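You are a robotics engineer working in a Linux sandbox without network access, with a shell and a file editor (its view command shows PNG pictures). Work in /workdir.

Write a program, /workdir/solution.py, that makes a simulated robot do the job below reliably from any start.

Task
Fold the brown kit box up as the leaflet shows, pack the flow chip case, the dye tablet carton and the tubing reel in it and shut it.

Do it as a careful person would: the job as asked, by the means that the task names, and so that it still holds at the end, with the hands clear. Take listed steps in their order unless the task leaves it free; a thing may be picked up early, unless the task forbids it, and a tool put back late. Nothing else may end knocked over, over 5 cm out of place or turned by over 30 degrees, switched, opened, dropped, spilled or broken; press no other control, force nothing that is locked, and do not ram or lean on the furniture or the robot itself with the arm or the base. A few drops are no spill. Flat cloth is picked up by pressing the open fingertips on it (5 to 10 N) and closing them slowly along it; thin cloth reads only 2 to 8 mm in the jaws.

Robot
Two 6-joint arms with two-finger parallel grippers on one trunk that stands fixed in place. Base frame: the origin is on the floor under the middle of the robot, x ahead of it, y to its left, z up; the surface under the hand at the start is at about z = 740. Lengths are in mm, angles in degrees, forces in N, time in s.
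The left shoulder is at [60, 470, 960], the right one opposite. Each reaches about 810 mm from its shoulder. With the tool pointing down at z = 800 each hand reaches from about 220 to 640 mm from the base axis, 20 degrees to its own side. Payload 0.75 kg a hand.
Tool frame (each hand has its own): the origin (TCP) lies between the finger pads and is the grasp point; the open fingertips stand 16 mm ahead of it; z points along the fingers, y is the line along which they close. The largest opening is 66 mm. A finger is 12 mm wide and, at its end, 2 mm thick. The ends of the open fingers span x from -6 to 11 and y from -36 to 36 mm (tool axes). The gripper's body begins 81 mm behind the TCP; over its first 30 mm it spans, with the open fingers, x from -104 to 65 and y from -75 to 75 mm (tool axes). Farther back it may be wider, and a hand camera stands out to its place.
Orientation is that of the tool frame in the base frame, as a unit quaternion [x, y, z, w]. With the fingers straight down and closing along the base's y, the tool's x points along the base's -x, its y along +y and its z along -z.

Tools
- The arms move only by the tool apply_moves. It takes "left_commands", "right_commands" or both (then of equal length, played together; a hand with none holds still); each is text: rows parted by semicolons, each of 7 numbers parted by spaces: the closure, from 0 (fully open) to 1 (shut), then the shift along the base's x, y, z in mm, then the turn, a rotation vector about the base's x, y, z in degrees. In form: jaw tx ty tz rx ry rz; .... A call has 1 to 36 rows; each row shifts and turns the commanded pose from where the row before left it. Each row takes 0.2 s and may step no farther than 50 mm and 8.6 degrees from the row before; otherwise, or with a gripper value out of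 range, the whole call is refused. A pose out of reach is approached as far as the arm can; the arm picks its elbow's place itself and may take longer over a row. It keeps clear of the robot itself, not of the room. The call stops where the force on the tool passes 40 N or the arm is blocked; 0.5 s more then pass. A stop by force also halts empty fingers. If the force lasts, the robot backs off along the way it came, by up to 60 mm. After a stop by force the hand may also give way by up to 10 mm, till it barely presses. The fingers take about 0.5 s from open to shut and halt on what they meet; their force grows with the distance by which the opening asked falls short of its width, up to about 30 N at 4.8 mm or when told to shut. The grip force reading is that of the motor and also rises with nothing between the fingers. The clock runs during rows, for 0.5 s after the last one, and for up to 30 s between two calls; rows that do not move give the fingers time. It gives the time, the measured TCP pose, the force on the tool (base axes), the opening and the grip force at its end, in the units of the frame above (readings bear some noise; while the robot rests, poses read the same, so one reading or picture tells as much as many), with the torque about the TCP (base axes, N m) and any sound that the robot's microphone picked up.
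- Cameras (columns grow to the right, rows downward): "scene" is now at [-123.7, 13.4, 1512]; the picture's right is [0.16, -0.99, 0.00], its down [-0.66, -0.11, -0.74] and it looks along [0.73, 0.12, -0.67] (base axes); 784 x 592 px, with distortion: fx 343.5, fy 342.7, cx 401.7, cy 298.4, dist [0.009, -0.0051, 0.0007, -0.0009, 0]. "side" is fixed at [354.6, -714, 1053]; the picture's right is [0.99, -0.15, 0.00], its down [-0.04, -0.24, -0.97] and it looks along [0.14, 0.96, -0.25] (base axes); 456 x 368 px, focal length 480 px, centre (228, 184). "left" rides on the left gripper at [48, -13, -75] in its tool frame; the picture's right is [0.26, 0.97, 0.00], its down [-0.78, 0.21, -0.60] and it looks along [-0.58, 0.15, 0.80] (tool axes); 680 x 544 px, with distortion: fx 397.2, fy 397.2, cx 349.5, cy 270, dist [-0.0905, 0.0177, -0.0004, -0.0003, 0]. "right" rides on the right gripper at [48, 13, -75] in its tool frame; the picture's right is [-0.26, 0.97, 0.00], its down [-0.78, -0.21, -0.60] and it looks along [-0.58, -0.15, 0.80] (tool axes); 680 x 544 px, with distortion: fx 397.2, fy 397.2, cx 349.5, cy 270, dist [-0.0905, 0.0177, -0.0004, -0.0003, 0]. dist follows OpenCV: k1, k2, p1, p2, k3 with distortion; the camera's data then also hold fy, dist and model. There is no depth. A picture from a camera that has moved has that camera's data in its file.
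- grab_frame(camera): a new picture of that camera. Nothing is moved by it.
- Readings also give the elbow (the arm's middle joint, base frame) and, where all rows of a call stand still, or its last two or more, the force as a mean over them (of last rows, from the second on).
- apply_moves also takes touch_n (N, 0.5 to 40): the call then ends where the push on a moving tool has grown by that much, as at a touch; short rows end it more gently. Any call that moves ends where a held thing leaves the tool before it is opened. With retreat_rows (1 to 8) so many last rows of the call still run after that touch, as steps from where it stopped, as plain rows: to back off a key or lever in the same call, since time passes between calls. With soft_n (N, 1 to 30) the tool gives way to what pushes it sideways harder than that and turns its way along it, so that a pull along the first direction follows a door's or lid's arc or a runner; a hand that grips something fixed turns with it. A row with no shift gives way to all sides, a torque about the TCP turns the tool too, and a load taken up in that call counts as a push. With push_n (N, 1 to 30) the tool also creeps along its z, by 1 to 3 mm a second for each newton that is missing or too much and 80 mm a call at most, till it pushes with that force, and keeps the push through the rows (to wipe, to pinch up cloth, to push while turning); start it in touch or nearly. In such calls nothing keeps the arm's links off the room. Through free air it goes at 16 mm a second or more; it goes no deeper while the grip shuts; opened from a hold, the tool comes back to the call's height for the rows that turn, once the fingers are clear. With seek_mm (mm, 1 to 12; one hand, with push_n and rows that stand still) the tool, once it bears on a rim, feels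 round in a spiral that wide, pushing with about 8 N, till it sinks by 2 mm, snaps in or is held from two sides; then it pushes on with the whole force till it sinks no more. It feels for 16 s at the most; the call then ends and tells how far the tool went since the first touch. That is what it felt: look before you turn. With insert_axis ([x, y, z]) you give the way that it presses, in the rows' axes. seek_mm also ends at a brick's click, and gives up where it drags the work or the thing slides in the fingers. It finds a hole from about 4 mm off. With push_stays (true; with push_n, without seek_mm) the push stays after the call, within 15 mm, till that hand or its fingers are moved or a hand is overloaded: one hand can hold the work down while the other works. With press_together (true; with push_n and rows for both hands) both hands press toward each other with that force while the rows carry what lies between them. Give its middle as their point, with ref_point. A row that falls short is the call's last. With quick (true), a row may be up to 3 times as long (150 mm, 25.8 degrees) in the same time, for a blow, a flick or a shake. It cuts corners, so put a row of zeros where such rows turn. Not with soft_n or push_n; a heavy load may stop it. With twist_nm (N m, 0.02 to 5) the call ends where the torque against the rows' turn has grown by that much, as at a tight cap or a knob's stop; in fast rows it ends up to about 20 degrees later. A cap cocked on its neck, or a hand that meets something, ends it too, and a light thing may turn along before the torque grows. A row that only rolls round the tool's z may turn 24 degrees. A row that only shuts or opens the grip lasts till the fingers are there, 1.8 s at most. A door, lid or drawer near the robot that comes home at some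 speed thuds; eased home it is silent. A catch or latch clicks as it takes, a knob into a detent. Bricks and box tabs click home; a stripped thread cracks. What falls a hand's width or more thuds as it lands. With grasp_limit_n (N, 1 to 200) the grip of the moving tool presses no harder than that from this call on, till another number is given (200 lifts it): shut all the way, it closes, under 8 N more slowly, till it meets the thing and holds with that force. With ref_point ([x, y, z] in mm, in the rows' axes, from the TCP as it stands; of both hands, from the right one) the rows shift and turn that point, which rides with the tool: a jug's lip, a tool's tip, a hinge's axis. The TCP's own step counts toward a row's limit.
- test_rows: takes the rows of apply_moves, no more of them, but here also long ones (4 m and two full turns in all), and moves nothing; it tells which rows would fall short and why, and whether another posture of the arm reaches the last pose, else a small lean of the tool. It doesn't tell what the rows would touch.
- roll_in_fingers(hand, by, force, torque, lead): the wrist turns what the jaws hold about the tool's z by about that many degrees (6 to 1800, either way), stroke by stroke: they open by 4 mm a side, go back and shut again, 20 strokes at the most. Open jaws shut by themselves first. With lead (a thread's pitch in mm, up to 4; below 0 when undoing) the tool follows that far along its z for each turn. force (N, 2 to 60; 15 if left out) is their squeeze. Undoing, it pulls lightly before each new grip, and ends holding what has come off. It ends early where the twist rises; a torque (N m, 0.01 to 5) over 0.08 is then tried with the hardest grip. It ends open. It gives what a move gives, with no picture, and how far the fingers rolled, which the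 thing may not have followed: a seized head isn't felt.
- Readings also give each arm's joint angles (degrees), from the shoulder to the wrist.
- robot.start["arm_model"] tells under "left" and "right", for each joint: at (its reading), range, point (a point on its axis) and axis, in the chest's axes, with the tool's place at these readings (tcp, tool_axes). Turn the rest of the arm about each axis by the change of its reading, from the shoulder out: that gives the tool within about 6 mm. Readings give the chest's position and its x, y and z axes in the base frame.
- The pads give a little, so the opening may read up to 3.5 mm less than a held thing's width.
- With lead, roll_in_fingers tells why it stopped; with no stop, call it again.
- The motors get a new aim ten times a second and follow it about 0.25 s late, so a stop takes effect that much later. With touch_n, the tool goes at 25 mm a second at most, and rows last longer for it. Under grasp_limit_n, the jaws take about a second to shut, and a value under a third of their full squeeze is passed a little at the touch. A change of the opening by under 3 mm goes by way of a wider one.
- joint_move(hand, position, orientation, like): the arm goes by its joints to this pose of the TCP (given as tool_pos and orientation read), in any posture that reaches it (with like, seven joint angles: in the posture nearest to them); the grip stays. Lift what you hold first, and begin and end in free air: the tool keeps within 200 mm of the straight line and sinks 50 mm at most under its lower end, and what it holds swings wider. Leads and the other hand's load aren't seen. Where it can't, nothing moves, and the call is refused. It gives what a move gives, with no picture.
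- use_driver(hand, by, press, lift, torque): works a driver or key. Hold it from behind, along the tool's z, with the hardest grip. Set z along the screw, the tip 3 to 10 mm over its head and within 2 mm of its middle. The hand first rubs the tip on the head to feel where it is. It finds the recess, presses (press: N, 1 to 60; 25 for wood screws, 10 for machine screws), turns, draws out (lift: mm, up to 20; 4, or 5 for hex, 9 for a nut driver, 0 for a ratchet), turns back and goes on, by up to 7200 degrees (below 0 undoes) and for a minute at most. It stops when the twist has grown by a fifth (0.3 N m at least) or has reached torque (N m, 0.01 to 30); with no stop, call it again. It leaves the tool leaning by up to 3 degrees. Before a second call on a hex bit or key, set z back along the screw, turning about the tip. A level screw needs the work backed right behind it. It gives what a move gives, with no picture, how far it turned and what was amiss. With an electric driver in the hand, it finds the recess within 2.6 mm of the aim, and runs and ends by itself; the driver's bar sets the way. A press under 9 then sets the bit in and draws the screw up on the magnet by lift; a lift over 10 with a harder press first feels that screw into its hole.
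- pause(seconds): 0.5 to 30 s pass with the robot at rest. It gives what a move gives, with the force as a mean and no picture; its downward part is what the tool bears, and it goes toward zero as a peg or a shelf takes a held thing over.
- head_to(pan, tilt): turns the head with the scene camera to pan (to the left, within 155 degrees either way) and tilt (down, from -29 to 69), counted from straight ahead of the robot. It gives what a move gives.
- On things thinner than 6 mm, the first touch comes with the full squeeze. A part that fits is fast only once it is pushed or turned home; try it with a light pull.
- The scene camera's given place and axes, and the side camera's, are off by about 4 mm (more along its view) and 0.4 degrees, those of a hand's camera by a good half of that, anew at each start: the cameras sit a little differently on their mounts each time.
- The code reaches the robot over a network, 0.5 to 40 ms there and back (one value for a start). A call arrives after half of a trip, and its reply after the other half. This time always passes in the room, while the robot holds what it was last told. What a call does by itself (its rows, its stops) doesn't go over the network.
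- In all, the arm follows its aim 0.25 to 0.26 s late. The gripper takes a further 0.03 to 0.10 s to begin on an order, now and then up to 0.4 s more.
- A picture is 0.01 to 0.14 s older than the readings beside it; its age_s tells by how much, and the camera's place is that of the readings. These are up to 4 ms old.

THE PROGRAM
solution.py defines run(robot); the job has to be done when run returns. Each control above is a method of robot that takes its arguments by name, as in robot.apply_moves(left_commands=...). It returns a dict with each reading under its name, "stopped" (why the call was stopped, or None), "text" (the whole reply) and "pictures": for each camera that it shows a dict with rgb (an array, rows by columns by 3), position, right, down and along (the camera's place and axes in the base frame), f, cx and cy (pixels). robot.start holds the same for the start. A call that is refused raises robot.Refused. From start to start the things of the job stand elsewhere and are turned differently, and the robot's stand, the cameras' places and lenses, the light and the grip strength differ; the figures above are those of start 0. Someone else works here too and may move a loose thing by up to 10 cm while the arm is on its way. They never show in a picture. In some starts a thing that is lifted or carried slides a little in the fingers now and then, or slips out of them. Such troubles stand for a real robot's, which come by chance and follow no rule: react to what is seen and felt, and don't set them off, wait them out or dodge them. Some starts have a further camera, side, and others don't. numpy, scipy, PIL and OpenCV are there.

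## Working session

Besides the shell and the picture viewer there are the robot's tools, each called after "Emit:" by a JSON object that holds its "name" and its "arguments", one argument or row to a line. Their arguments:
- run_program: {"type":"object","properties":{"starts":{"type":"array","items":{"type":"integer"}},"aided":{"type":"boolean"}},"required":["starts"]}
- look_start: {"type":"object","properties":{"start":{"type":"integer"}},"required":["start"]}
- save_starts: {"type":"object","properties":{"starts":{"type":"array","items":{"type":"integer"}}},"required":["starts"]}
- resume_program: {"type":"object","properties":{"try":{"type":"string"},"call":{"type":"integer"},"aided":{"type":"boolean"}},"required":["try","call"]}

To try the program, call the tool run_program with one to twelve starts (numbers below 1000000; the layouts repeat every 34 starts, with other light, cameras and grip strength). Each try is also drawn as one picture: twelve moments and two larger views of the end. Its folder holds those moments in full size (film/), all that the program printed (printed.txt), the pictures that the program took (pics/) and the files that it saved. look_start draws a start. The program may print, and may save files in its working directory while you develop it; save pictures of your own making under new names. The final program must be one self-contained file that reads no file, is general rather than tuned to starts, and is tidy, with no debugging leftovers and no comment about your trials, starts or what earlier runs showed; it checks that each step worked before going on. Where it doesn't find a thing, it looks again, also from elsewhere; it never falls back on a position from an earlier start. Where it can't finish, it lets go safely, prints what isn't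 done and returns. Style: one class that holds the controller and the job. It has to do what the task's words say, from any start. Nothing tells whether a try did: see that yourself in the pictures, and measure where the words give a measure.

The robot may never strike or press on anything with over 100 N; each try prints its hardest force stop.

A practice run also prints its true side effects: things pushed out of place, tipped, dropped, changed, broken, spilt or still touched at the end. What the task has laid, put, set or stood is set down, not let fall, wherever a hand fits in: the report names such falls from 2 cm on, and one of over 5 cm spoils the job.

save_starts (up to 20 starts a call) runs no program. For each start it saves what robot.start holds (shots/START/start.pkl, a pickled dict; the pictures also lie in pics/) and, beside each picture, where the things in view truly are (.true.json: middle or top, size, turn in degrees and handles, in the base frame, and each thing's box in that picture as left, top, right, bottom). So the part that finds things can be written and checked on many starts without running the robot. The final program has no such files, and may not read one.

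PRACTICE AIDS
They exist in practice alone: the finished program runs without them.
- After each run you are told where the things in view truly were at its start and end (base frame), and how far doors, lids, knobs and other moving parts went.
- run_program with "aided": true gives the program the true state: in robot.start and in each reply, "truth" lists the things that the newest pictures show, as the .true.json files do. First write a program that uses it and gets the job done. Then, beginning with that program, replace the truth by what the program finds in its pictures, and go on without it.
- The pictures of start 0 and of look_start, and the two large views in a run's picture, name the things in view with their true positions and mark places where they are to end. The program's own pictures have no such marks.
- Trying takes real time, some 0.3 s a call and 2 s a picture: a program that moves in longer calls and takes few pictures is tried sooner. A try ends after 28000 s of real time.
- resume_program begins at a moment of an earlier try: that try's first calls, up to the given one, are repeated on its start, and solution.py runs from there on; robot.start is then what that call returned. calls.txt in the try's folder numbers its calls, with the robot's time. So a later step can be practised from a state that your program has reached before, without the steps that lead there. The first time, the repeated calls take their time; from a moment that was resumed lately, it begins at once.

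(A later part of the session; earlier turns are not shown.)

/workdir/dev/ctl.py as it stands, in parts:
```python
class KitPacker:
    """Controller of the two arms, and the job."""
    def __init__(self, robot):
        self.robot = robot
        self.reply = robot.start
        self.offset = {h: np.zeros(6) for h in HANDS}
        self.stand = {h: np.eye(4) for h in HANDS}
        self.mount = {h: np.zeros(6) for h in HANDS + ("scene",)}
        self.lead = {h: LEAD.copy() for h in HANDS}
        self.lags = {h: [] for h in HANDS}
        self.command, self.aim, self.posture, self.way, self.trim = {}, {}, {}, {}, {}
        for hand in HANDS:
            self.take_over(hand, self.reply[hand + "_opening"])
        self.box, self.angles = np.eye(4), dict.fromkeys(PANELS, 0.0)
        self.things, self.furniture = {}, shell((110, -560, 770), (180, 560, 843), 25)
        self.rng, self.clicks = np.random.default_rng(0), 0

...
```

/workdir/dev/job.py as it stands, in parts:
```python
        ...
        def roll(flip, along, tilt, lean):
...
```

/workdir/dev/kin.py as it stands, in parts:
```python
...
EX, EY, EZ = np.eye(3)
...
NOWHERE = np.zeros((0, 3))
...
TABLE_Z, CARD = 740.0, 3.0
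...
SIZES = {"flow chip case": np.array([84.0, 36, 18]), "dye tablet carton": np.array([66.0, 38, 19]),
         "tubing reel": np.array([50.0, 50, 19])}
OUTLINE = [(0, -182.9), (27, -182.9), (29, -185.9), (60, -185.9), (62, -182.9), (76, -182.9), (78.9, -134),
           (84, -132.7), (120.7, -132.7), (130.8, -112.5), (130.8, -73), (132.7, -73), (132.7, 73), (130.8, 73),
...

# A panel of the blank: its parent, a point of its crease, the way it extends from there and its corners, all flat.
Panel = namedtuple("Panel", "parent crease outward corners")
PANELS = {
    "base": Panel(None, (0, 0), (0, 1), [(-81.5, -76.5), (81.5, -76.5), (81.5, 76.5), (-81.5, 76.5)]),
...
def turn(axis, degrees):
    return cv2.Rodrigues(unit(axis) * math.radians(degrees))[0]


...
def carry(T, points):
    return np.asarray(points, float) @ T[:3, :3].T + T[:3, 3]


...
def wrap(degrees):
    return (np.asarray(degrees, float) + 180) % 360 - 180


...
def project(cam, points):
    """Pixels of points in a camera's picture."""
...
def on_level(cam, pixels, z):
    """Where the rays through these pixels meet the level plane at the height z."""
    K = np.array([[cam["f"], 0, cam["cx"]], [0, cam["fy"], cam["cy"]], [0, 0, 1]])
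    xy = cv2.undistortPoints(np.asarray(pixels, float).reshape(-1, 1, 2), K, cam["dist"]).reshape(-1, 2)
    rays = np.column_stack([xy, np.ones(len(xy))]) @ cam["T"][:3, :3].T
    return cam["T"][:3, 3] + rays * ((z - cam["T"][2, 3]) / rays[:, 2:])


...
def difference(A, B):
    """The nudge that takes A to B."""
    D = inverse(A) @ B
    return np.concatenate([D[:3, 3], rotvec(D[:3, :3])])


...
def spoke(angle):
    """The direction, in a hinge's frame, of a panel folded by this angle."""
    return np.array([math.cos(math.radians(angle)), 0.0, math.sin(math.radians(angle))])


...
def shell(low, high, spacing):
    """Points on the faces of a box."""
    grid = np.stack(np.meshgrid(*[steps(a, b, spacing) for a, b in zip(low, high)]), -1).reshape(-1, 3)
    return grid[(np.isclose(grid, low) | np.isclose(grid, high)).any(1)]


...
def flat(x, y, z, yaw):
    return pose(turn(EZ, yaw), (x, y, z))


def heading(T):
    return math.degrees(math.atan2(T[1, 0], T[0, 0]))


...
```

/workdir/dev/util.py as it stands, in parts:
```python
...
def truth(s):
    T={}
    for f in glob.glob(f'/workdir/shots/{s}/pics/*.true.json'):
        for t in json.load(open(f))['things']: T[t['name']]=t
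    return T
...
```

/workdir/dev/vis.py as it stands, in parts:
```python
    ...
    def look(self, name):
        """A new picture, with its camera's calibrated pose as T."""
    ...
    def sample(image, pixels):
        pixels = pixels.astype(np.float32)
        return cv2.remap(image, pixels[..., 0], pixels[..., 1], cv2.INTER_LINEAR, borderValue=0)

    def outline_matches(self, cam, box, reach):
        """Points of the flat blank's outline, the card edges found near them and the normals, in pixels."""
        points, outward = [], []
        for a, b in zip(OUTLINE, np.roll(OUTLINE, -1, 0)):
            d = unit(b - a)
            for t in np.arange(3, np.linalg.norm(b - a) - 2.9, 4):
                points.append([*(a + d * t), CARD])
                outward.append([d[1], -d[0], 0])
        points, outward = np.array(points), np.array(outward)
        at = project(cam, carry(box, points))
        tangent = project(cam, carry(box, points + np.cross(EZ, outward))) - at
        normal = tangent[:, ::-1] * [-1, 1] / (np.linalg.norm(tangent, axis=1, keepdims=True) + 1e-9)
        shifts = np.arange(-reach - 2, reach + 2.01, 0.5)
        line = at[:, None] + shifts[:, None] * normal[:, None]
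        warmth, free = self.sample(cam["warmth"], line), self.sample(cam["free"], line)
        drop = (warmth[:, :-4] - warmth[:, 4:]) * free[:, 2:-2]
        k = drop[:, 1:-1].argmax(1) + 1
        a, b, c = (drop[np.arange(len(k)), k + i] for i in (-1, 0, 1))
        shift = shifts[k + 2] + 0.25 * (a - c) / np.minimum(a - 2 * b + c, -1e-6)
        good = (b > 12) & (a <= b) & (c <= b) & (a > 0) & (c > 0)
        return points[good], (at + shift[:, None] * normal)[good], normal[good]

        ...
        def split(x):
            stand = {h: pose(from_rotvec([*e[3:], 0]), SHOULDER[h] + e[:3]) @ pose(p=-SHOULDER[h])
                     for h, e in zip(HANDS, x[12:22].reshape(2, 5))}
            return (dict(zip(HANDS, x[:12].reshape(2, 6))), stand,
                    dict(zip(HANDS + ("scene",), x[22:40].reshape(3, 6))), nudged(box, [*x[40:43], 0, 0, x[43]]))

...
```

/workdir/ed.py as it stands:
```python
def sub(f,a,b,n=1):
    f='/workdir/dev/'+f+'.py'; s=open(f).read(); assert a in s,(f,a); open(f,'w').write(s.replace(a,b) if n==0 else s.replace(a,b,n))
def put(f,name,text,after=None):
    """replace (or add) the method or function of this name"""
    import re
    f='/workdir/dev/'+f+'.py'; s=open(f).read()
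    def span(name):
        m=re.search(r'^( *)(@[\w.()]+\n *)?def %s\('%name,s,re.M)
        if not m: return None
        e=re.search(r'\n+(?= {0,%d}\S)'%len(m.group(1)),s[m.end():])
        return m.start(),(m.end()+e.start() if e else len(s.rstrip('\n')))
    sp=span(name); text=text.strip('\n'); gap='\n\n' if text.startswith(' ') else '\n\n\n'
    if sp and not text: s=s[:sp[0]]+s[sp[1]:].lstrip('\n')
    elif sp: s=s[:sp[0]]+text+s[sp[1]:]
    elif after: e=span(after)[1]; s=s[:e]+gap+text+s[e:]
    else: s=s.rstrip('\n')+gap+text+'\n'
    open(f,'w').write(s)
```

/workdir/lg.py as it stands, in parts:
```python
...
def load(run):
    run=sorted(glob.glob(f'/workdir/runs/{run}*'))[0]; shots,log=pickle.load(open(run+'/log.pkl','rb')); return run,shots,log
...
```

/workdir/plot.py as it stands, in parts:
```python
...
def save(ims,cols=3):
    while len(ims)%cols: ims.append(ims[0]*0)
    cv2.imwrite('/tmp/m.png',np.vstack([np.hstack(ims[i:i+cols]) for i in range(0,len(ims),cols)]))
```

View /workdir/start0/pics/000_scene.png

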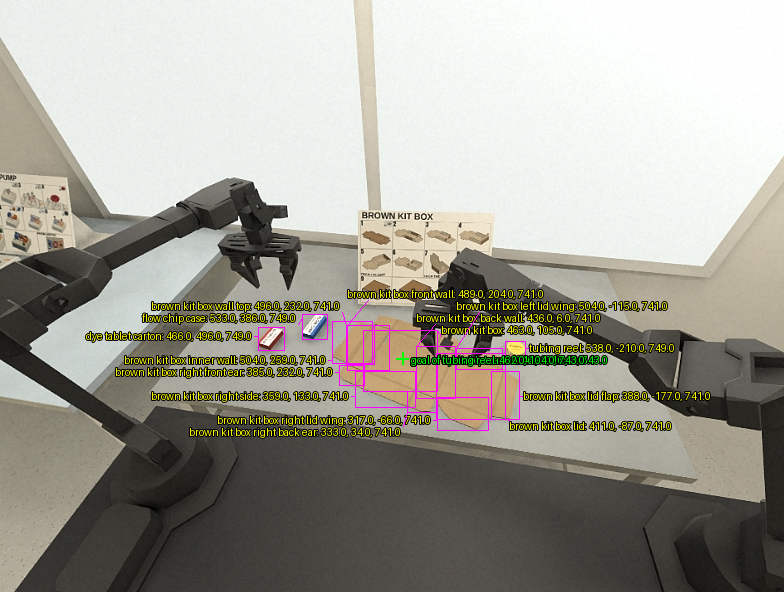

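```bash
cd /workdir && cat mont.py && ls runs | tail -5 && ls runs/046_start2 runs/046_start2/pics | head -40; cat e12.py e14.py e16.py e17.py e18.py e19.py e20.py | head -70
```

```text
import sys
from PIL import Image
# mont.py out cols scale files[:x0,y0,x1,y1][@rot]
out,cols,sc=sys.argv[1],int(sys.argv[2]),float(sys.argv[3])
ims=[]
for f in sys.argv[4:]:
    rot=0
    if '@' in f: f,r=f.split('@'); rot=int(r)
    c=None
    if ':' in f: f,c=f.split(':'); c=tuple(map(int,c.split(',')))
    im=Image.open(f).convert('RGB')
    if c: im=im.crop(c)
    if rot: im=im.rotate(rot,expand=True)
    ims.append(im.resize((int(im.width*sc),int(im.height*sc)),Image.LANCZOS))
w=max(i.width for i in ims);h=max(i.height for i in ims)
W=Image.new('RGB',(w*cols,h*((len(ims)+cols-1)//cols)))
for i,im in enumerate(ims): W.paste(im,(w*(i%cols),h*(i//cols)))
W.save(out)
042_start2
043_start2
044_start2
045_start2
046_start2
runs/046_start2:
calls.txt
film
film.png
log.pkl
notes.txt
pics
printed.txt
solution.py
state_back2.pkl
state_shut.pkl

runs/046_start2/pics:
658_scene.json
658_scene.png
659_scene.json
659_scene.png
664_scene.json
664_scene.png
667_scene.json
667_scene.png
675_scene.json
675_scene.png
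684_scene.json
684_scene.png
689_scene.json
689_scene.png
694_scene.json
694_scene.png
696_scene.json
696_scene.png
698_scene.json
698_scene.png
700_scene.json
700_scene.png
703_scene.json
703_scene.png
705_scene.json
705_scene.png
710_scene.json
def experiment(d):
    leaf(d); d.say('start'); d.cheat()
    d.fold_side('side+'); d.step('f+')
    d.fold_side('side-'); d.step('f-')
    if min(d.angles['side+'],d.angles['side-'])<65: return
    d.fold_ear('fear+',150); d.step('e+','fear+')
    d.fold_ear('fear-',150); d.step('e-','fear-')
    if min(d.angles['fear+'],d.angles['fear-'])<65: return
    d.raise_front(); d.step('front','front','top','inner')
    if d.angles['front']<30: return
    d.roll_over(); d.step('roll')
def experiment(d):
    leaf(d); d.say('start'); d.cheat()
    h='left'
    for y,z,tw,tilt in ((100,745,90,0),(100,760,90,0),(100,775,90,0),(100,790,90,0),(100,745,0,0),(100,745,180,0),(100,745,90,25),(100,780,90,25),(100,810,90,25)):
        R=turn(EY,-tilt)@turn(EZ,-tw)@DOWN
        T=pose(R,np.array([360,y,z])-R@TIP); c=d.command[h]
        row='0 %f %f %f %f %f %f'%(*(T[:3,3]-c[:3,3]),*rotvec(R@c[:3,:3].T))
        r=d.robot.test_rows(left_commands=row+'; 0 -5 0 0 0 0 0'*35)
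        d.note(y,z,tw,tilt,r['text'][:330].replace('\n','|'))
    d.note(list(r))
def experiment(d):
    leaf(d); hand='left'; d.say('start',hand,hand)
    G=d.hinge('top',{'front':90}); w=d.aim[hand]
    for h in HANDS: d.move({h:[d.aim[h]]})
    def tilted(a,up=0):
        R=turn(G[:3,1],a); c=carry(G,[-5,0,-1.5]); return w._replace(p=c+R@(w.p-c)+up*EZ+G[:3,2]*3,R=R@w.R)
    for a,up in ((5,1),(10,2),(15,3),(20,3),(10,2),(0,0),(-8,-2),(-15,-4),(0,-4)):
        d.move({hand:[tilted(a,up)]},5,grasp_limit_n=200); d.say('t%d'%a,hand,hand)
    d.move({hand:[w._replace(opening=18)]*3}); d.say('eased',hand,hand)
def experiment(d):
    leaf(d); d.say('start'); d.cheat(); d.clicks=0
    d.roll_over(); d.step('roll')
    if d.angles['front']<85: return
    d.fold_ear('bear+',152); d.step('b+','bear+')
    d.fold_ear('bear-',152); d.step('b-','bear-')
    d.prop_lid(); d.step('prop','back','lid','flap')
    d.lead_panel('lid',125,[(-25,0,25),(-30,0,30)],{'back':88,'lid':10,'flap':0},{'back':52,'lid':15,'flap':0}); d.step('back','back','lid')
    for m,s in (('+',1),('-',-1)):
        d.lead_panel('wing'+m,24,[np.sort([s*26,s*30,s*33]),np.sort([s*55,s*75,s*95])],{'wing'+m:90},{'wing'+m:50}); d.step('w'+m,'wing'+m,'back','lid')
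    d.lead_panel('flap',20,[(-20,0,20),(-40,0,40)],{'back':15,'lid':0,'flap':90},{'back':17,'lid':0,'flap':50}); d.step('flap','back','lid','flap')
def experiment(d):
    leaf(d); d.say('start'); d.cheat(); d.clicks=0
    d.fold_ear('bear+',162); d.step('b+','bear+')
    d.fold_ear('bear-',160); d.step('b-'); d.angles['bear-']=90
    d.raise_back(); d.step('back','back','lid','flap')
    for m,s in (('+',1),('-',-1)):
        d.lead_panel('wing'+m,24,[np.sort([s*26,s*30,s*33]),np.sort([s*55,s*75,s*95])],{'wing'+m:90},{'wing'+m:50}); d.step('w'+m,'wing'+m,'back','lid')
    d.lead_panel('flap',20,[(-20,0,20),(-40,0,40)],{'back':5,'lid':0,'flap':90},{'back':5,'lid':5,'flap':50}); d.step('flap','back','lid','flap')
    d.fold_on_lid('wing+',156); d.step('W+','wing+')
    d.fold_on_lid('wing-',156); d.step('W-','wing-')
    d.fold_on_lid('flap',172); d.step('F','flap','back','lid')
    d.raise_back(); d.step('back2','back','lid','flap')
    d.shut(); d.step('shut')
def experiment(d):
    leaf(d); d.say('start'); d.cheat(); d.clicks=0; d.angles['bear-']=86
    d.fold_ear('bear+',162); d.step('b+','bear+')
    d.fold_ear('bear-',160); d.step('b-'); d.angles['bear-']=90
    d.fold_on_lid('wing+',156); d.step('W+','wing+')
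    d.fold_on_lid('wing-',156); d.step('W-','wing-')
    d.fold_on_lid('flap',172); d.step('F','flap','back','lid')
    d.raise_back(); d.step('back2','back','lid','flap')
    d.shut(); d.step('shut')
def experiment(d):
    leaf(d); d.say('start'); d.cheat(); d.clicks=0
    d.fold_on_lid('flap',114); d.step('F','flap','back','lid')
    d.raise_back(); d.step('back2','back','lid','flap')
    d.shut(); d.step('shut','back','lid','flap')
```

```bash
cd /workdir && cat > t10.py <<'E'
import json,glob,numpy as np
from PIL import Image
W=Image.new('RGB',(1200,600))
for r,n in enumerate(('flow chip case','dye tablet carton','tubing reel')):
    for row,cams in enumerate((('scene',),('left','right'))):
        k=0
        for s in range(0,36,3 if row==0 else 1):
            for c in cams:
                for t in json.load(open(f'shots/{s}/pics/000_{c}.true.json'))['things']:
                    if t['name']==n and 'box' in t and k<12:
                        b=t['box']; cx,cy=(b[0]+b[2])//2,(b[1]+b[3])//2; h=max(b[2]-b[0],b[3]-b[1])*2//3+2
                        W.paste(Image.open(f'shots/{s}/pics/000_{c}.png').crop((cx-h,cy-h,cx+h,cy+h)).resize((100,100),Image.LANCZOS),(100*k,200*r+100*row)); k+=1
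W.save('/tmp/m.png')
E
python3 t10.py
```

```text
(no output)
```

View /tmp/m.png

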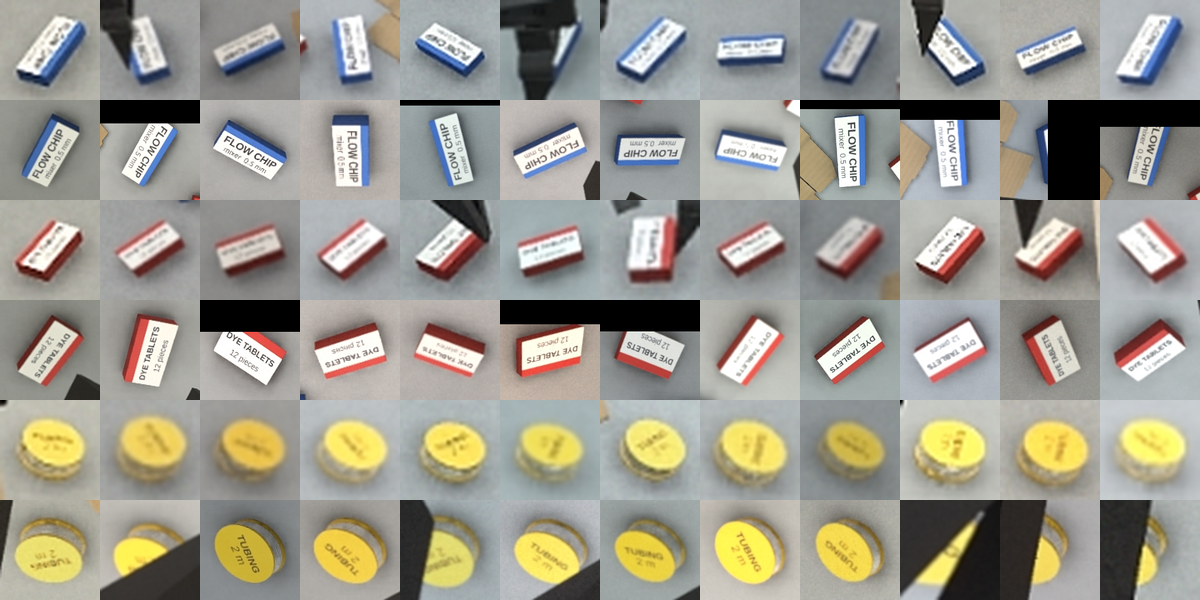

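```bash
cd /workdir && python3 mont.py /tmp/m.png 3 1.0 $(for s in 32 21 25 4 13 16 5 30 11; do echo shots/$s/pics/000_scene.png:170,150,630,480; done)
```

```text
(no output)
```

View /tmp/m.png

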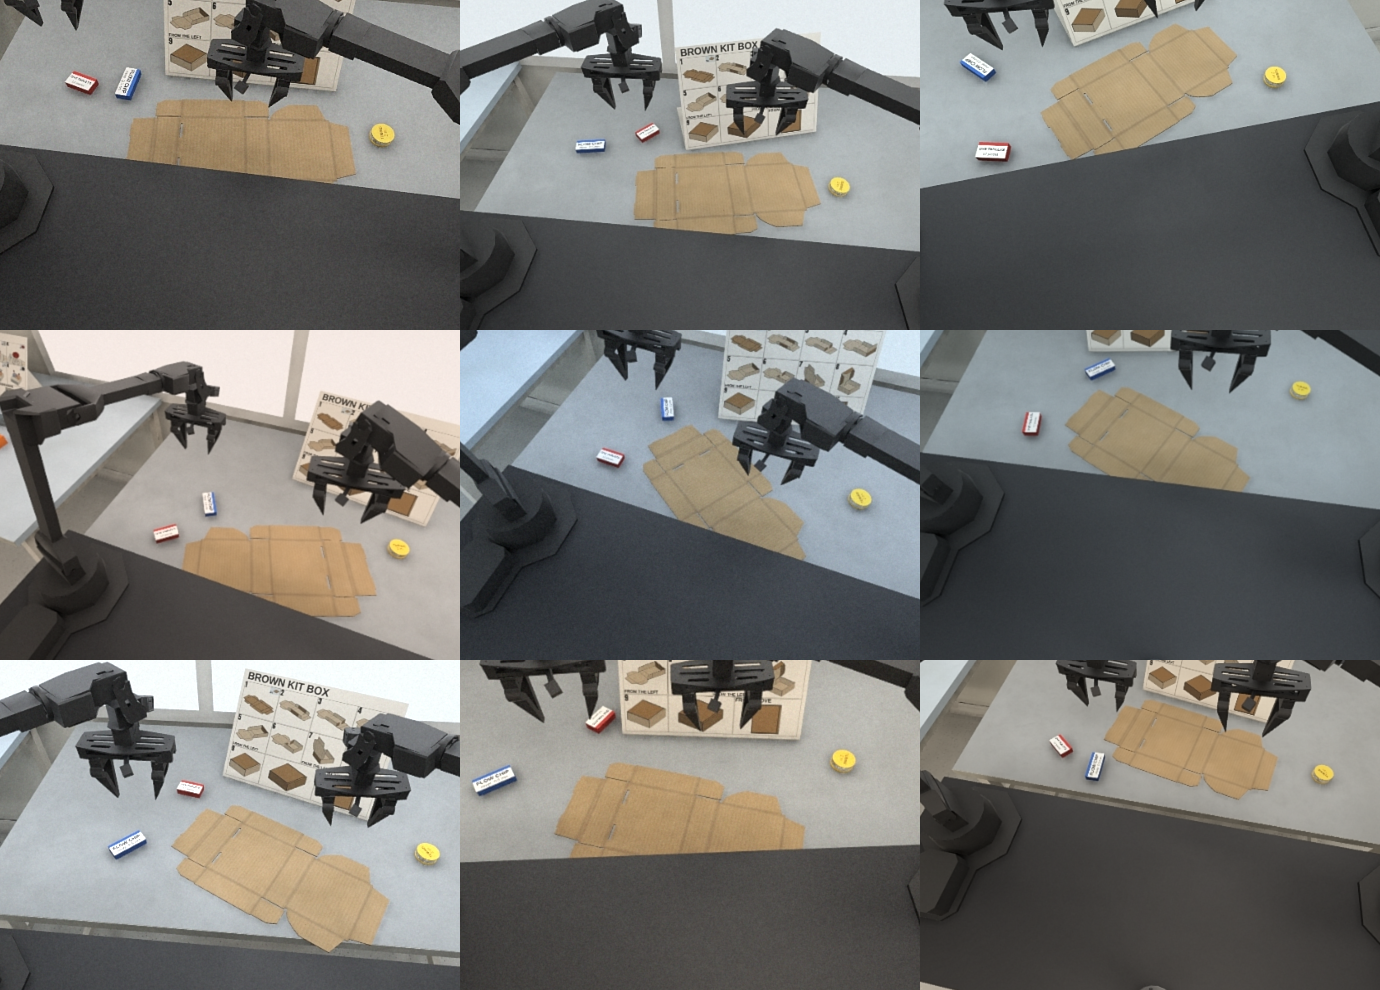

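```bash
cd /workdir
cat > p.py <<'E'
from ed import *
sub('kin','''OUTLINE = [(0,''','''HUES = {"flow chip case": 218, "dye tablet carton": 3, "tubing reel": 51}
OUTLINE = [(0,''')
sub('kin','''

# A panel of the blank''','''LEAFLET_WIDTH, LEAFLET_HEIGHT, LEAFLET_LEAN = 420.0, 265.0, 0.26
CELL = 4.0
TOP_VIEW = np.stack(np.meshgrid(np.arange(100, 1000, CELL), np.arange(-700, 700, CELL), TABLE_Z, indexing="ij"), -1)[:, :, 0]

# A panel of the blank''')
put('kin','climb','''
def climb(score, x, sizes, rounds):
    """The nearby values with the best score, found in steps of these sizes that are halved from round to round."""
    x, best = np.array(x, float), score(x)
    for k in range(rounds):
        for _ in range(12):
            before = best
            for step in np.vstack([np.diag(sizes), -np.diag(sizes)]) / 2 ** k:
                if (value := score(x + step)) > best:
                    x, best = x + step, value
            if best == before:
                break
    return x, best
''','leaning')
put('kin','best_place','''
def best_place(likeness, outline, yaws):
    """The frame in which a flat shape covers the most likeness in a top view, and the mean that it covers."""
    found = []
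    for yaw in yaws:
        corners = outline @ turn(EZ, yaw)[:2, :2].T / CELL + 85
        stencil = cv2.fillPoly(np.zeros((171, 171), np.float32), [np.int32(16 * corners[:, ::-1])], 1, shift=4)
        cover = cv2.filter2D(likeness.astype(np.float32), -1, stencil / stencil.sum(), borderType=cv2.BORDER_CONSTANT)
        found.append((flat(*TOP_VIEW.reshape(-1, 3)[cover.argmax()], yaw), cover.max()))
    return max(found, key=lambda place: place[1])
''','climb')
put('kin','within','''
def within(polygon, points):
    """How far inside a polygon on the table these points are; less than 0 outside it."""
    return np.array([cv2.pointPolygonTest(np.float32(polygon)[:, :2], (float(x), float(y)), True) for x, y, *_ in points])
''','best_place')
put('kin','footprint','''
def footprint(box):
    return carry(box, np.pad(OUTLINE, ((0, 0), (0, 1))))
''','within')
put('kin','corners_of','''
def corners_of(name):
    """The corners of a thing that is to be packed, from its middle."""
    half = SIZES[name] / 2
    plan = [spoke(a)[::2] for a in range(0, 360, 20)] if half[0] == half[1] else [(1, 1), (1, -1), (-1, -1), (-1, 1)]
    return np.array([(x, y, z) for x, y in plan for z in (-1, 1)]) * half
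''','footprint')
put('vis','prepare','''
    def prepare(self, cam):
        """Add the mask of what is not the black robot, the colours with the table's as 1, and their warmth."""
        smooth = cv2.GaussianBlur(cam["rgb"].astype(np.float32), (0, 0), 0.8) + 1
        light = smooth.max(-1)
        if cam["name"] not in self.grey:
            seen = self.sample(smooth, project(cam, TOP_VIEW[40:140, 60:-60])).reshape(-1, 3)
            seen = seen[seen.max(1) > 0.6 * np.percentile(seen[seen.any(1)], 90)]
            seen = seen[np.argsort(seen[:, 0] / seen[:, 2])]
            self.grey[cam["name"]] = np.median(seen[:len(seen) // 3], 0)
        cam["colour"] = smooth / self.grey[cam["name"]]
        red, _, blue = cam["colour"].transpose(2, 0, 1)
        cam["warmth"], cam["brown"] = red - blue, (red - blue) / (red + blue)
        bright = (light > 0.55 * self.grey[cam["name"]].max()).astype(np.uint8)
        bright = cv2.morphologyEx(bright, cv2.MORPH_CLOSE, np.ones((9, 9)))
        cam["free"] = cv2.erode(bright, np.ones((7, 7)), borderValue=0)
        return cam
''')
sub('vis','(b > 12)','(b > 0.075)')
sub('kin','self.rng, self.clicks = np.random.default_rng(0), 0','self.rng, self.clicks, self.grey = np.random.default_rng(0), 0, {}')
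put('vis','find_blank','''
    def find_blank(self, cam):
        """Look for the flat blank all over the table."""
        pixels = project(cam, TOP_VIEW)
        likeness = np.where(self.sample(cam["brown"], pixels) > 0.17, 1, -1) * self.sample(cam["free"], pixels)
        self.box, cover = best_place(likeness, OUTLINE, range(0, 360, 2))
        return cover > 0.4
''','sample')
put('vis','find_room','''
    def find_room(self, cam):
        """Find the table's outline and the leaflet that stands on it."""
        pixels = project(cam, TOP_VIEW)
        brown, light, free = (self.sample(image, pixels) for image in (cam["brown"], cam["colour"][..., 1], cam["free"]))
        blank = within(footprint(self.box), TOP_VIEW.reshape(-1, 3)).reshape(brown.shape)
        bare = (np.abs(cv2.blur(brown, (3, 3))) < 0.025) & (np.abs(light - 1) < 0.25)
        parts = cv2.connectedComponents(cv2.morphologyEx(np.uint8(bare), cv2.MORPH_OPEN, np.ones((7, 7))))[1]
        top = np.isin(parts, parts[(blank > -60) & (parts > 0)])
        hull = cv2.convexHull(np.argwhere(top))[:, 0]
        self.table = TOP_VIEW[hull[:, 0], hull[:, 1]]
        covered = cv2.fillConvexPoly(np.zeros(top.shape, np.uint8), hull[:, ::-1], 1) & ~bare & (blank < -8)
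        foot = np.array([(0, -0.5), (0, 0.5), (80, 0.5), (80, -0.5)]) * [1, LEAFLET_WIDTH]
        T, cover = best_place(np.where(covered, 1.3 - TOP_VIEW[..., 0] / 2000, -1) * free, foot, range(-44, 45, 2))
        board = shell((0, -LEAFLET_WIDTH / 2 - 15, 0), (1, LEAFLET_WIDTH / 2 + 15, LEAFLET_HEIGHT), 20)
        board = board[board[:, 0] == 0]
        self.leaflet = carry(T, board + LEAFLET_LEAN * board[:, 2:] * EX) if cover > 0.3 else NOWHERE
        return T, cover
''','find_blank')
put('vis','find_thing','''
    def find_thing(self, cam, name):
        """The frame of a thing's middle, from the outline that its colour and its white label fill; None if it is not seen."""
        hue, saturation, value = cv2.split(cv2.cvtColor(cam["colour"], cv2.COLOR_RGB2HSV))
        size, corners = SIZES[name], corners_of(name)
        disc, z = size[0] == size[1], self.box[2, 3] + size[2] / 2
        coloured = (np.abs(wrap(hue - HUES[name])) < (8 if disc else 16)) & (saturation > 0.42) & (value > 0.25)
        _, _, stats, middles = cv2.connectedComponentsWithStats(cv2.morphologyEx(np.uint8(coloured), cv2.MORPH_CLOSE, np.ones((3, 3))))
        best = (0.25, None)
        for k in np.argsort(-stats[1:, 4])[:4] + 1:
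            x, y, _ = place = on_level(cam, middles[k], z + 5)[0]
            scale = cam["f"] / np.linalg.norm(place - cam["T"][:3, 3])
            if stats[k, 4] < 120 * scale ** 2 or within(self.table, [place])[0] < -120:
                continue
            low = np.maximum(middles[k] - 90 * scale, 0).astype(int)
            crop = np.s_[low[1]:int(middles[k, 1] + 90 * scale), low[0]:int(middles[k, 0] + 90 * scale)]
            pale = cam["colour"][crop].min(-1)
            white = np.clip((pale / np.percentile(pale, 65) - 1.04) / 0.1, 0, 1) * (cam["brown"][crop] < 0.06)
            likeness = np.maximum(coloured[crop], white * (not disc)).astype(np.float32)
            likeness = cv2.morphologyEx(likeness, cv2.MORPH_CLOSE, np.ones([2 * int(4 * scale) + 3] * 2))
            likeness = (2 * likeness - 1) * np.maximum(cam["free"][crop], likeness)

            def cover(at):
                pixels = project(cam, carry(flat(at[0], at[1], z, at[2]), corners[1::2] if disc else corners)) - low
                hull = cv2.convexHull(np.int32(16 * pixels))
                stencil = cv2.fillConvexPoly(np.zeros(likeness.shape, np.uint8), hull, 255, cv2.LINE_AA, 4)
                return (stencil * likeness).sum() / cv2.contourArea(hull)

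            starts = itertools.product(x + np.arange(-24, 25, 8), y + np.arange(-24, 25, 8), [0] if disc else range(0, 180, 15))
            (x, y, yaw), score = climb(cover, max(starts, key=cover), (4, 4, 8 * (not disc)), 5)
            best = max(best, (score, flat(x, y, z, yaw)), key=lambda found: found[0])
        self.score = best[0]
        return best[1]
''','find_room')
E
python3 p.py
cat > t11.py <<'E'
import sys,os,pickle,json,numpy as np,multiprocessing as mp
sys.path.insert(0,'dev'); from util import truth,start
src=''.join(open('dev/'+f+'.py').read() for f in ('kin','ctl','vis','plan','job')); exec(src)
def job(s):
    st=start(s); T=truth(s)
    class R:
        start=st
        def grab_frame(self,camera): return st
    d=KitPacker(R()); cam=d.look('scene'); ok=d.find_blank(cam); b=T['brown kit box']
    e=difference(flat(*b['centre'][:2],740,b['yaw']),d.box); L,c=d.find_room(cam)
    out='%2d %d %3.0f %3.0f %2.0f | leaf %3.0f %4.0f %3.0f %.1f |'%(s,ok,e[0],e[1],e[5],*L[:2,3],heading(L),c)
    im=cam['rgb'].copy()
    for P,col in ((d.table,(0,255,0)),(footprint(d.box),(255,0,0)),(d.leaflet,(0,0,255))):
        if len(P): cv2.polylines(im,[cv2.convexHull(np.int32(project(cam,P)))],True,col,2)
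    for cn in ('scene','left','right'):
        cam=d.look(cn); vis={t['name']:t['box'] for t in json.load(open(f'shots/{s}/pics/000_{cn}.true.json'))['things'] if 'box' in t}
        for n in SIZES:
            F=d.find_thing(cam,n)
            if F is None: out+=' %s%s--'%(cn[0],n[0]) if cn=='scene' else ''
            else:
                dist=np.linalg.norm(F[:2,3]-T[n]['centre'][:2]); yaw=0 if 'reel' in n else wrap(2*(heading(F)-T[n]['yaw']))/2
                if dist>(12 if cn=='scene' else 50) or abs(yaw)>7 or d.score<.6: out+=' %s%s %.0f/%.0f/%.1f'%(cn[0],n[0],dist,yaw,d.score)
    return out,cv2.resize(im[60:520,60:760],None,fx=.33,fy=.33,interpolation=cv2.INTER_AREA)
res=mp.Pool(2).map(job,range(34)); print('\n'.join(r[0] for r in res))
ims=[r[1] for r in res]+[res[0][1]*0]*2
cv2.imwrite('/tmp/m.png',np.vstack([np.hstack(ims[i:i+6]) for i in range(0,36,6)])[...,::-1])
E
time OMP_NUM_THREADS=1 python3 t11.py
```

```text
Traceback (most recent call last):
  File "/workdir/p.py", line 71, in <module>
    sub('kin','self.rng, self.clicks = np.random.default_rng(0), 0','self.rng, self.clicks, self.grey = np.random.default_rng(0), 0, {}')
    ~~~^^^^^^^^^^^^^^^^^^^^^^^^^^^^^^^^^^^^^^^^^^^^^^^^^^^^^^^^^^^^^^^^^^^^^^^^^^^^^^^^^^^^^^^^^^^^^^^^^^^^^^^^^^^^^^^^^^^^^^^^^^^^^^^^^^
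  File "/workdir/ed.py", line 2, in sub
    f='/workdir/dev/'+f+'.py'; s=open(f).read(); assert a in s,(f,a); open(f,'w').write(s.replace(a,b) if n==0 else s.replace(a,b,n))
                                                        ^^^^^^
AssertionError: ('/workdir/dev/kin.py', 'self.rng, self.clicks = np.random.default_rng(0), 0')
multiprocessing.pool.RemoteTraceback: 
"""
Traceback (most recent call last):
  File "/workdir/t11.py", line 9, in job
    d=KitPacker(R()); cam=d.look('scene'); ok=d.find_blank(cam); b=T['brown kit box']
                          ~~~~~~^^^^^^^^^
  File "<string>", line 570, in look
  File "<string>", line 576, in prepare
AttributeError: 'KitPacker' object has no attribute 'grey'
"""

The above exception was the direct cause of the following exception:

Traceback (most recent call last):
  File "/workdir/t11.py", line 24, in <module>
    res=mp.Pool(2).map(job,range(34)); print('\n'.join(r[0] for r in res))
AttributeError: 'KitPacker' object has no attribute 'grey'

real	0m2.463s
user	0m1.931s
sys	0m0.522s
```

View /tmp/m.png

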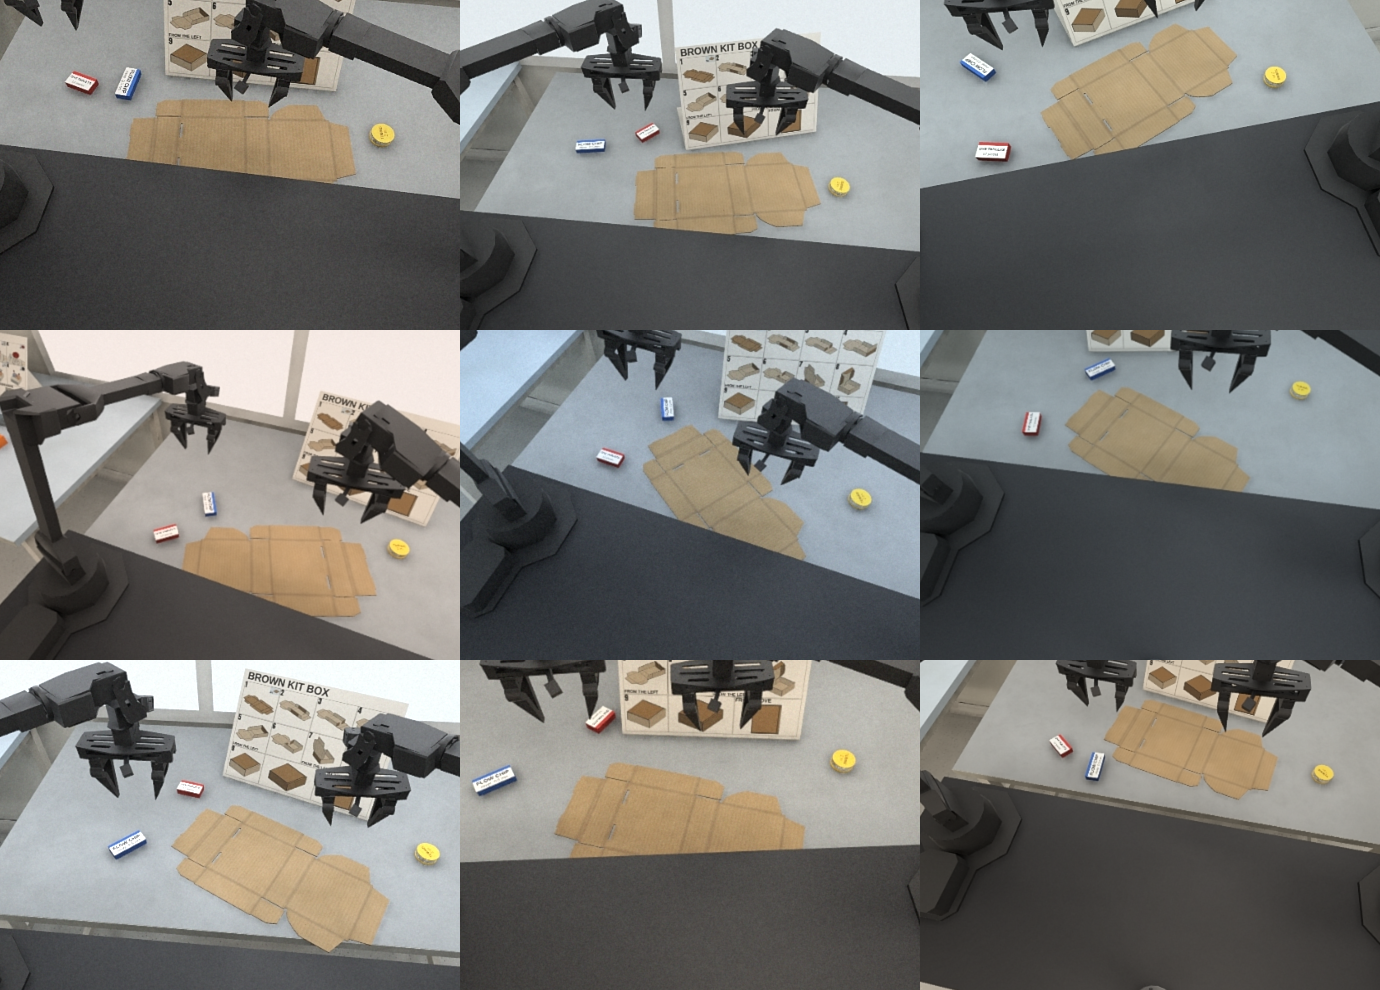

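```bash
cd /workdir && (echo "from ed import *"; tail -n +71 p.py | sed "1s/'kin'/'ctl'/") > p2.py && python3 p2.py && time OMP_NUM_THREADS=1 python3 t11.py 2>&1 | tail -40
```

```text
multiprocessing.pool.RemoteTraceback: 
"""
Traceback (most recent call last):
  File "/workdir/t11.py", line 10, in job
    e=difference(flat(*b['centre'][:2],740,b['yaw']),d.box); L,c=d.find_room(cam)
                                                                 ~~~~~~~~~~~^^^^^
  File "<string>", line 611, in find_room
  File "<string>", line 372, in within
cv2.error: OpenCV(4.12.0) /io/opencv/modules/imgproc/src/geometry.cpp:105: error: (-215:Assertion failed) total >= 0 && (depth == CV_32S || depth == CV_32F) in function 'pointPolygonTest'

"""

The above exception was the direct cause of the following exception:

Traceback (most recent call last):
  File "/workdir/t11.py", line 24, in <module>
    res=mp.Pool(2).map(job,range(34)); print('\n'.join(r[0] for r in res))
cv2.error: OpenCV(4.12.0) /io/opencv/modules/imgproc/src/geometry.cpp:105: error: (-215:Assertion failed) total >= 0 && (depth == CV_32S || depth == CV_32F) in function 'pointPolygonTest'

real	0m7.975s
user	0m13.264s
sys	0m0.364s
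```

```bash
cd /workdir && cat > p.py <<'E'
from ed import *
sub('kin','''    return np.array([cv2.pointPolygonTest(np.float32(polygon)[:, :2], (float''','''    corners = np.ascontiguousarray(polygon[:, :2], np.float32)
    return np.array([cv2.pointPolygonTest(corners, (float''')
E
python3 p.py && time OMP_NUM_THREADS=1 python3 t11.py 2>&1 | tail -34
```

```text
 0 1  -7  -9  1 | leaf 768  204 -36 0.7 | sf 13/7/0.7 sd 11/11/0.6
 1 1  11   1 -1 | leaf 656  176 -24 1.0 | sf 2/10/0.5 sd 5/8/0.8 rt 11/0/0.5
 2 1   9   2  2 | leaf 804   24 -20 0.8 |
 3 1  -1  -4  0 | leaf 856   28 -16 0.6 | sf 11/5/0.6 sd 3/-4/0.3
 4 1  -4  -1  1 | leaf 628 -104  -8 0.4 | sf-- sd--
 5 1  -4  -0 -1 | leaf 764 -100  12 0.8 | sf 4/-4/0.3 sd--
 6 1  -0   4  1 | leaf 688   64  40 0.8 | sd--
 7 1  -4   2 -2 | leaf 736  -56  30 0.9 | sf-- sd 7/-6/0.6 st 6/0/0.3
 8 1   1 -11  0 | leaf 640 -124  -8 0.6 | sf 12/1/0.6 st 14/0/1.0
 9 1   3 -11  0 | leaf 812  -84 -18 0.4 | sf 15/3/0.8 sd--
10 1   9  -9 -1 | leaf 804    0  -6 0.5 | sf 12/4/0.6 sd-- st 15/0/1.0 rf 44/26/0.3
11 1  -1   3  0 | leaf 632   16 -10 0.8 | sf-- sd 4/-8/0.5
12 1  -3  -3  0 | leaf 724   68  -6 0.5 | sd 3/10/0.7
13 1  11  -6  0 | leaf 680  140 -44 0.5 | sf 13/2/0.4 sd--
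14 1  -5  -6  2 | leaf 696   20  26 0.9 | sf 13/6/0.7 rt 39/0/0.3
15 1   1  -1  1 | leaf 780 -100  44 0.6 | sf-- sd 6/9/0.4 rf 73/52/0.8
16 1   8  11  0 | leaf 800  180  -2 0.7 | sf 12/12/0.3 sd 7/12/0.4
17 1  -5  -1 -0 | leaf 732  248 -42 0.8 | sf 8/7/0.6 sd 8/-1/0.5
18 1   3  -9  2 | leaf 736 -236  40 0.7 | sf--
19 1  -9 -12  1 | leaf 604   60   8 0.5 | sf 17/-5/0.8 sd 16/5/0.5
20 1  -2   1  1 | leaf 668  172  42 0.4 | sf 33/13/0.4 rf 12/-39/0.4
21 1   5   2  1 | leaf 536 -112  16 0.9 | sf 4/-14/0.3 sd--
22 1  -5  -0  0 | leaf 844 -160  36 0.5 | sf 12/-17/0.3 sd 5/8/0.8
23 1  -2  -7 -0 | leaf 764   24 -30 0.5 | sf-- sd 10/13/0.5 ld 28/-4/0.5
24 1   5 -14 -0 | leaf 732  208 -30 0.7 | sf-- sd 13/6/0.6 st 15/0/0.9
25 1  10  -3  1 | leaf 592 -144  12 0.8 | sd 7/-12/0.6
26 1  -7   1 -1 | leaf 736  104 -28 0.3 |
27 1 -11  -3  0 | leaf 812   76 -30 0.8 | sf 15/-12/0.4
28 1 -14  -3  0 | leaf 720   96  44 0.6 | sf 17/-4/0.8 sd 14/19/0.3 lf 21/-2/0.3
29 1  -5  -4  0 | leaf 776  188 -38 0.8 | sf 2/12/0.3 st 6/0/0.6
30 1  -5   2  0 | leaf 528  -76  -6 0.9 | sf 6/4/0.4 lf 19/-4/0.5
31 1  -8   9 -1 | leaf 768   68 -38 0.4 | sf 14/6/0.8 sd 12/6/0.8 rf 45/32/0.5
32 1  -1  -4 -1 | leaf 596  188 -44 0.6 | sd 8/-8/0.8
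33 1   7  -3  1 | leaf 796  -84  28 0.7 | sd 7/-8/0.5
real	1m14.433s
user	2m13.610s
sys	0m1.204s
```

```bash
cd /workdir && cat > t12.py <<'E'
import sys,os,pickle,json,numpy as np
sys.path.insert(0,'dev'); from util import truth,start
src=''.join(open('dev/'+f+'.py').read() for f in ('kin','ctl','vis','plan','job')); exec(src)
cols=[]
for s in (0,5,13,23,32):
    st=start(s); T=truth(s)
    class R:
        start=st
        def grab_frame(self,camera): return st
    d=KitPacker(R()); cam=d.look('scene'); px=project(cam,TOP_VIEW)[::-1,::-1][:,45:-45]
    b=d.sample(cam['brown'],px); l=d.sample(cam['colour'][...,1],px)
    it=[]
    for n in list(SIZES)[:2]:
        c=project(cam,np.array(T[n]['centre'])).astype(int); it.append(cv2.resize((cam['colour'][c[1]-22:c[1]+22,c[0]-22:c[0]+22].min(-1)-1)*300+128,(130,130),interpolation=0))
    cols.append(np.vstack([128+b*1200,128+(l-1)*300,np.hstack(it)]))
cv2.imwrite('/tmp/m.png',np.clip(np.hstack(cols),0,255))
E
python3 t12.py 2>&1 | tail -3
```

```text
[ WARN:0@0.971] global loadsave.cpp:1063 imwrite_ Unsupported depth image for selected encoder is fallbacked to CV_8U.
```

View /tmp/m.png

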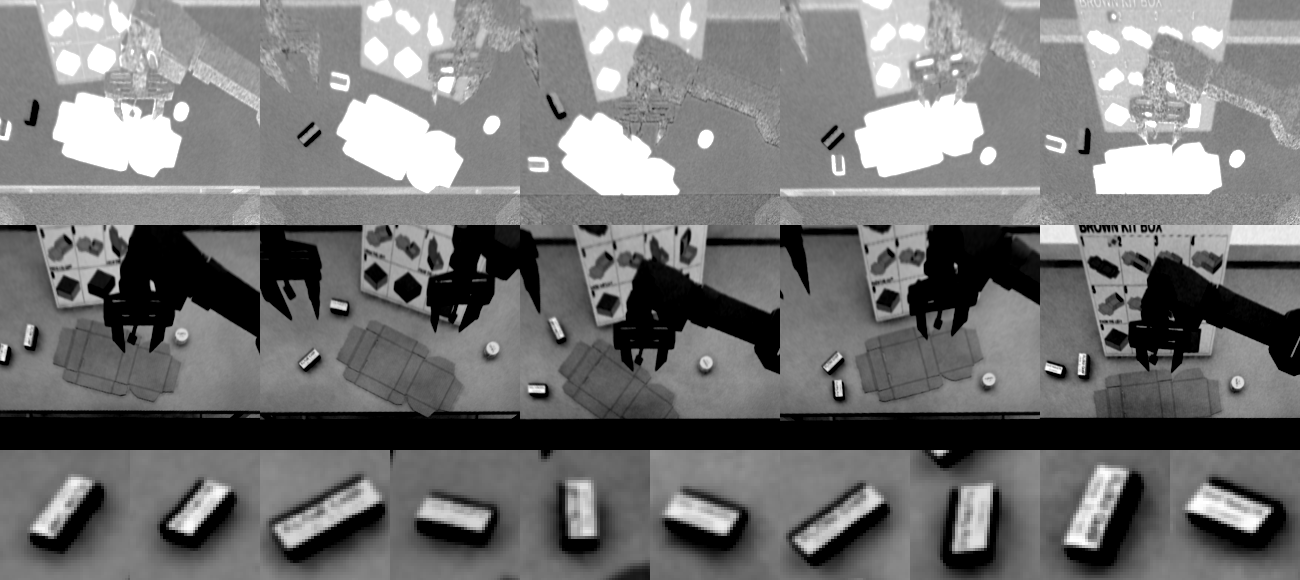

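```bash
cd /workdir && cat > p.py <<'E'
from ed import *
sub('vis','''        covered = cv2.fillConvexPoly(np.zeros(top.shape, np.uint8), hull[:, ::-1], 1) & ~bare & (blank < -8)
        foot = np.array([(0, -0.5), (0, 0.5), (80, 0.5), (80, -0.5)]) * [1, LEAFLET_WIDTH]
        T, cover = best_place(np.where(covered, 1.3 - TOP_VIEW[..., 0] / 2000, -1) * free, foot, range(-44, 45, 2))
''','''        paper = cv2.fillConvexPoly(np.zeros(top.shape), hull[:, ::-1], 1) * (brown > 0.03) * (blank < -10)
        foot = np.array([(0, -0.5), (0, 0.5), (8 * CELL, 0.5), (8 * CELL, -0.5)]) * [1, LEAFLET_WIDTH]
        T, cover = best_place(paper * np.roll(bare, 8, 0) - bare, foot, range(-50, 51, 2))
''')
sub('vis','if cover > 0.3 else NOWHERE','if cover > 0.12 else NOWHERE')
sub('vis','(saturation > 0.42)','(saturation > (0.42 if disc else 0.25))')
sub('vis','np.clip((pale / np.percentile(pale, 65) - 1.04) / 0.1, 0, 1) * (cam["brown"][crop] < 0.06)','(pale > 1.07 * np.percentile(pale, 60)) & (cam["brown"][crop] < 0.1)')
sub('vis','likeness = np.maximum(coloured[crop], white * (not disc)).astype(np.float32)','likeness = np.float32(coloured[crop] | white & (not disc))')
sub('vis','[2 * int(4 * scale) + 3] * 2','[2 * int(3 * scale) + 5] * 2')
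sub('vis','(2 * likeness - 1) *','(1.5 * likeness - 0.5) *')
E
python3 p.py && sed -i 's/dist>(12 if/dist>(18 if/' t11.py && time OMP_NUM_THREADS=1 python3 t11.py 2>&1 | tail -34 | cut -c1-3,23-
```

```text
 0  680   80   6 0.4 |
 1  584  116   0 0.6 | rt 11/0/0.5
 2  672  -28  -6 0.5 |
 3  760   -4  -6 0.4 |
 4  628 -104  -8 0.6 |
 5  656 -100 -20 0.7 |
 6  596   32  10 0.6 | sf 7/14/1.1 sd 3/8/0.9
 7  632  -64   0 0.6 | st 10/0/0.5
 8  636 -124  -6 0.7 |
 9  716  -64  -6 0.6 |
10  668  -28  -2 0.5 | rf 54/7/0.6
11  628    4 -10 0.5 | sf 53/26/1.1
12  744   96 -12 0.4 |
13  640    4  14 0.1 |
14  672 -140   6 0.4 | rt 40/0/0.3
15  640 -144   2 0.3 | sf-- rf 46/54/1.0
16  664  116   8 0.4 |
17  624   88  10 0.5 |
18  608 -252   0 0.6 |
19  604   60   8 0.6 |
20  664  -44   2 0.4 | rf 11/-42/0.5
21  540 -124  16 0.6 |
22  700 -172 -10 0.3 |
23  648  -72  12 0.3 | ld 30/-4/0.5
24  664  104   8 0.6 | sf 16/10/0.8
25  596 -160  14 0.6 |
26  644  -12  12 0.2 |
27  748    0   6 0.5 | sf 12/-9/0.8
28  664  -56  -6 0.5 | sd 59/-78/1.2 lf 19/-2/0.3
29  664   76  -6 0.6 |
30  532  -68  -6 0.8 |
31  684    4 -18 0.4 | rf 63/34/0.6
32  472   44   0 0.5 |
33  676  -88  -6 0.5 |
real	1m21.158s
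user	2m21.484s
sys	0m1.143s
```

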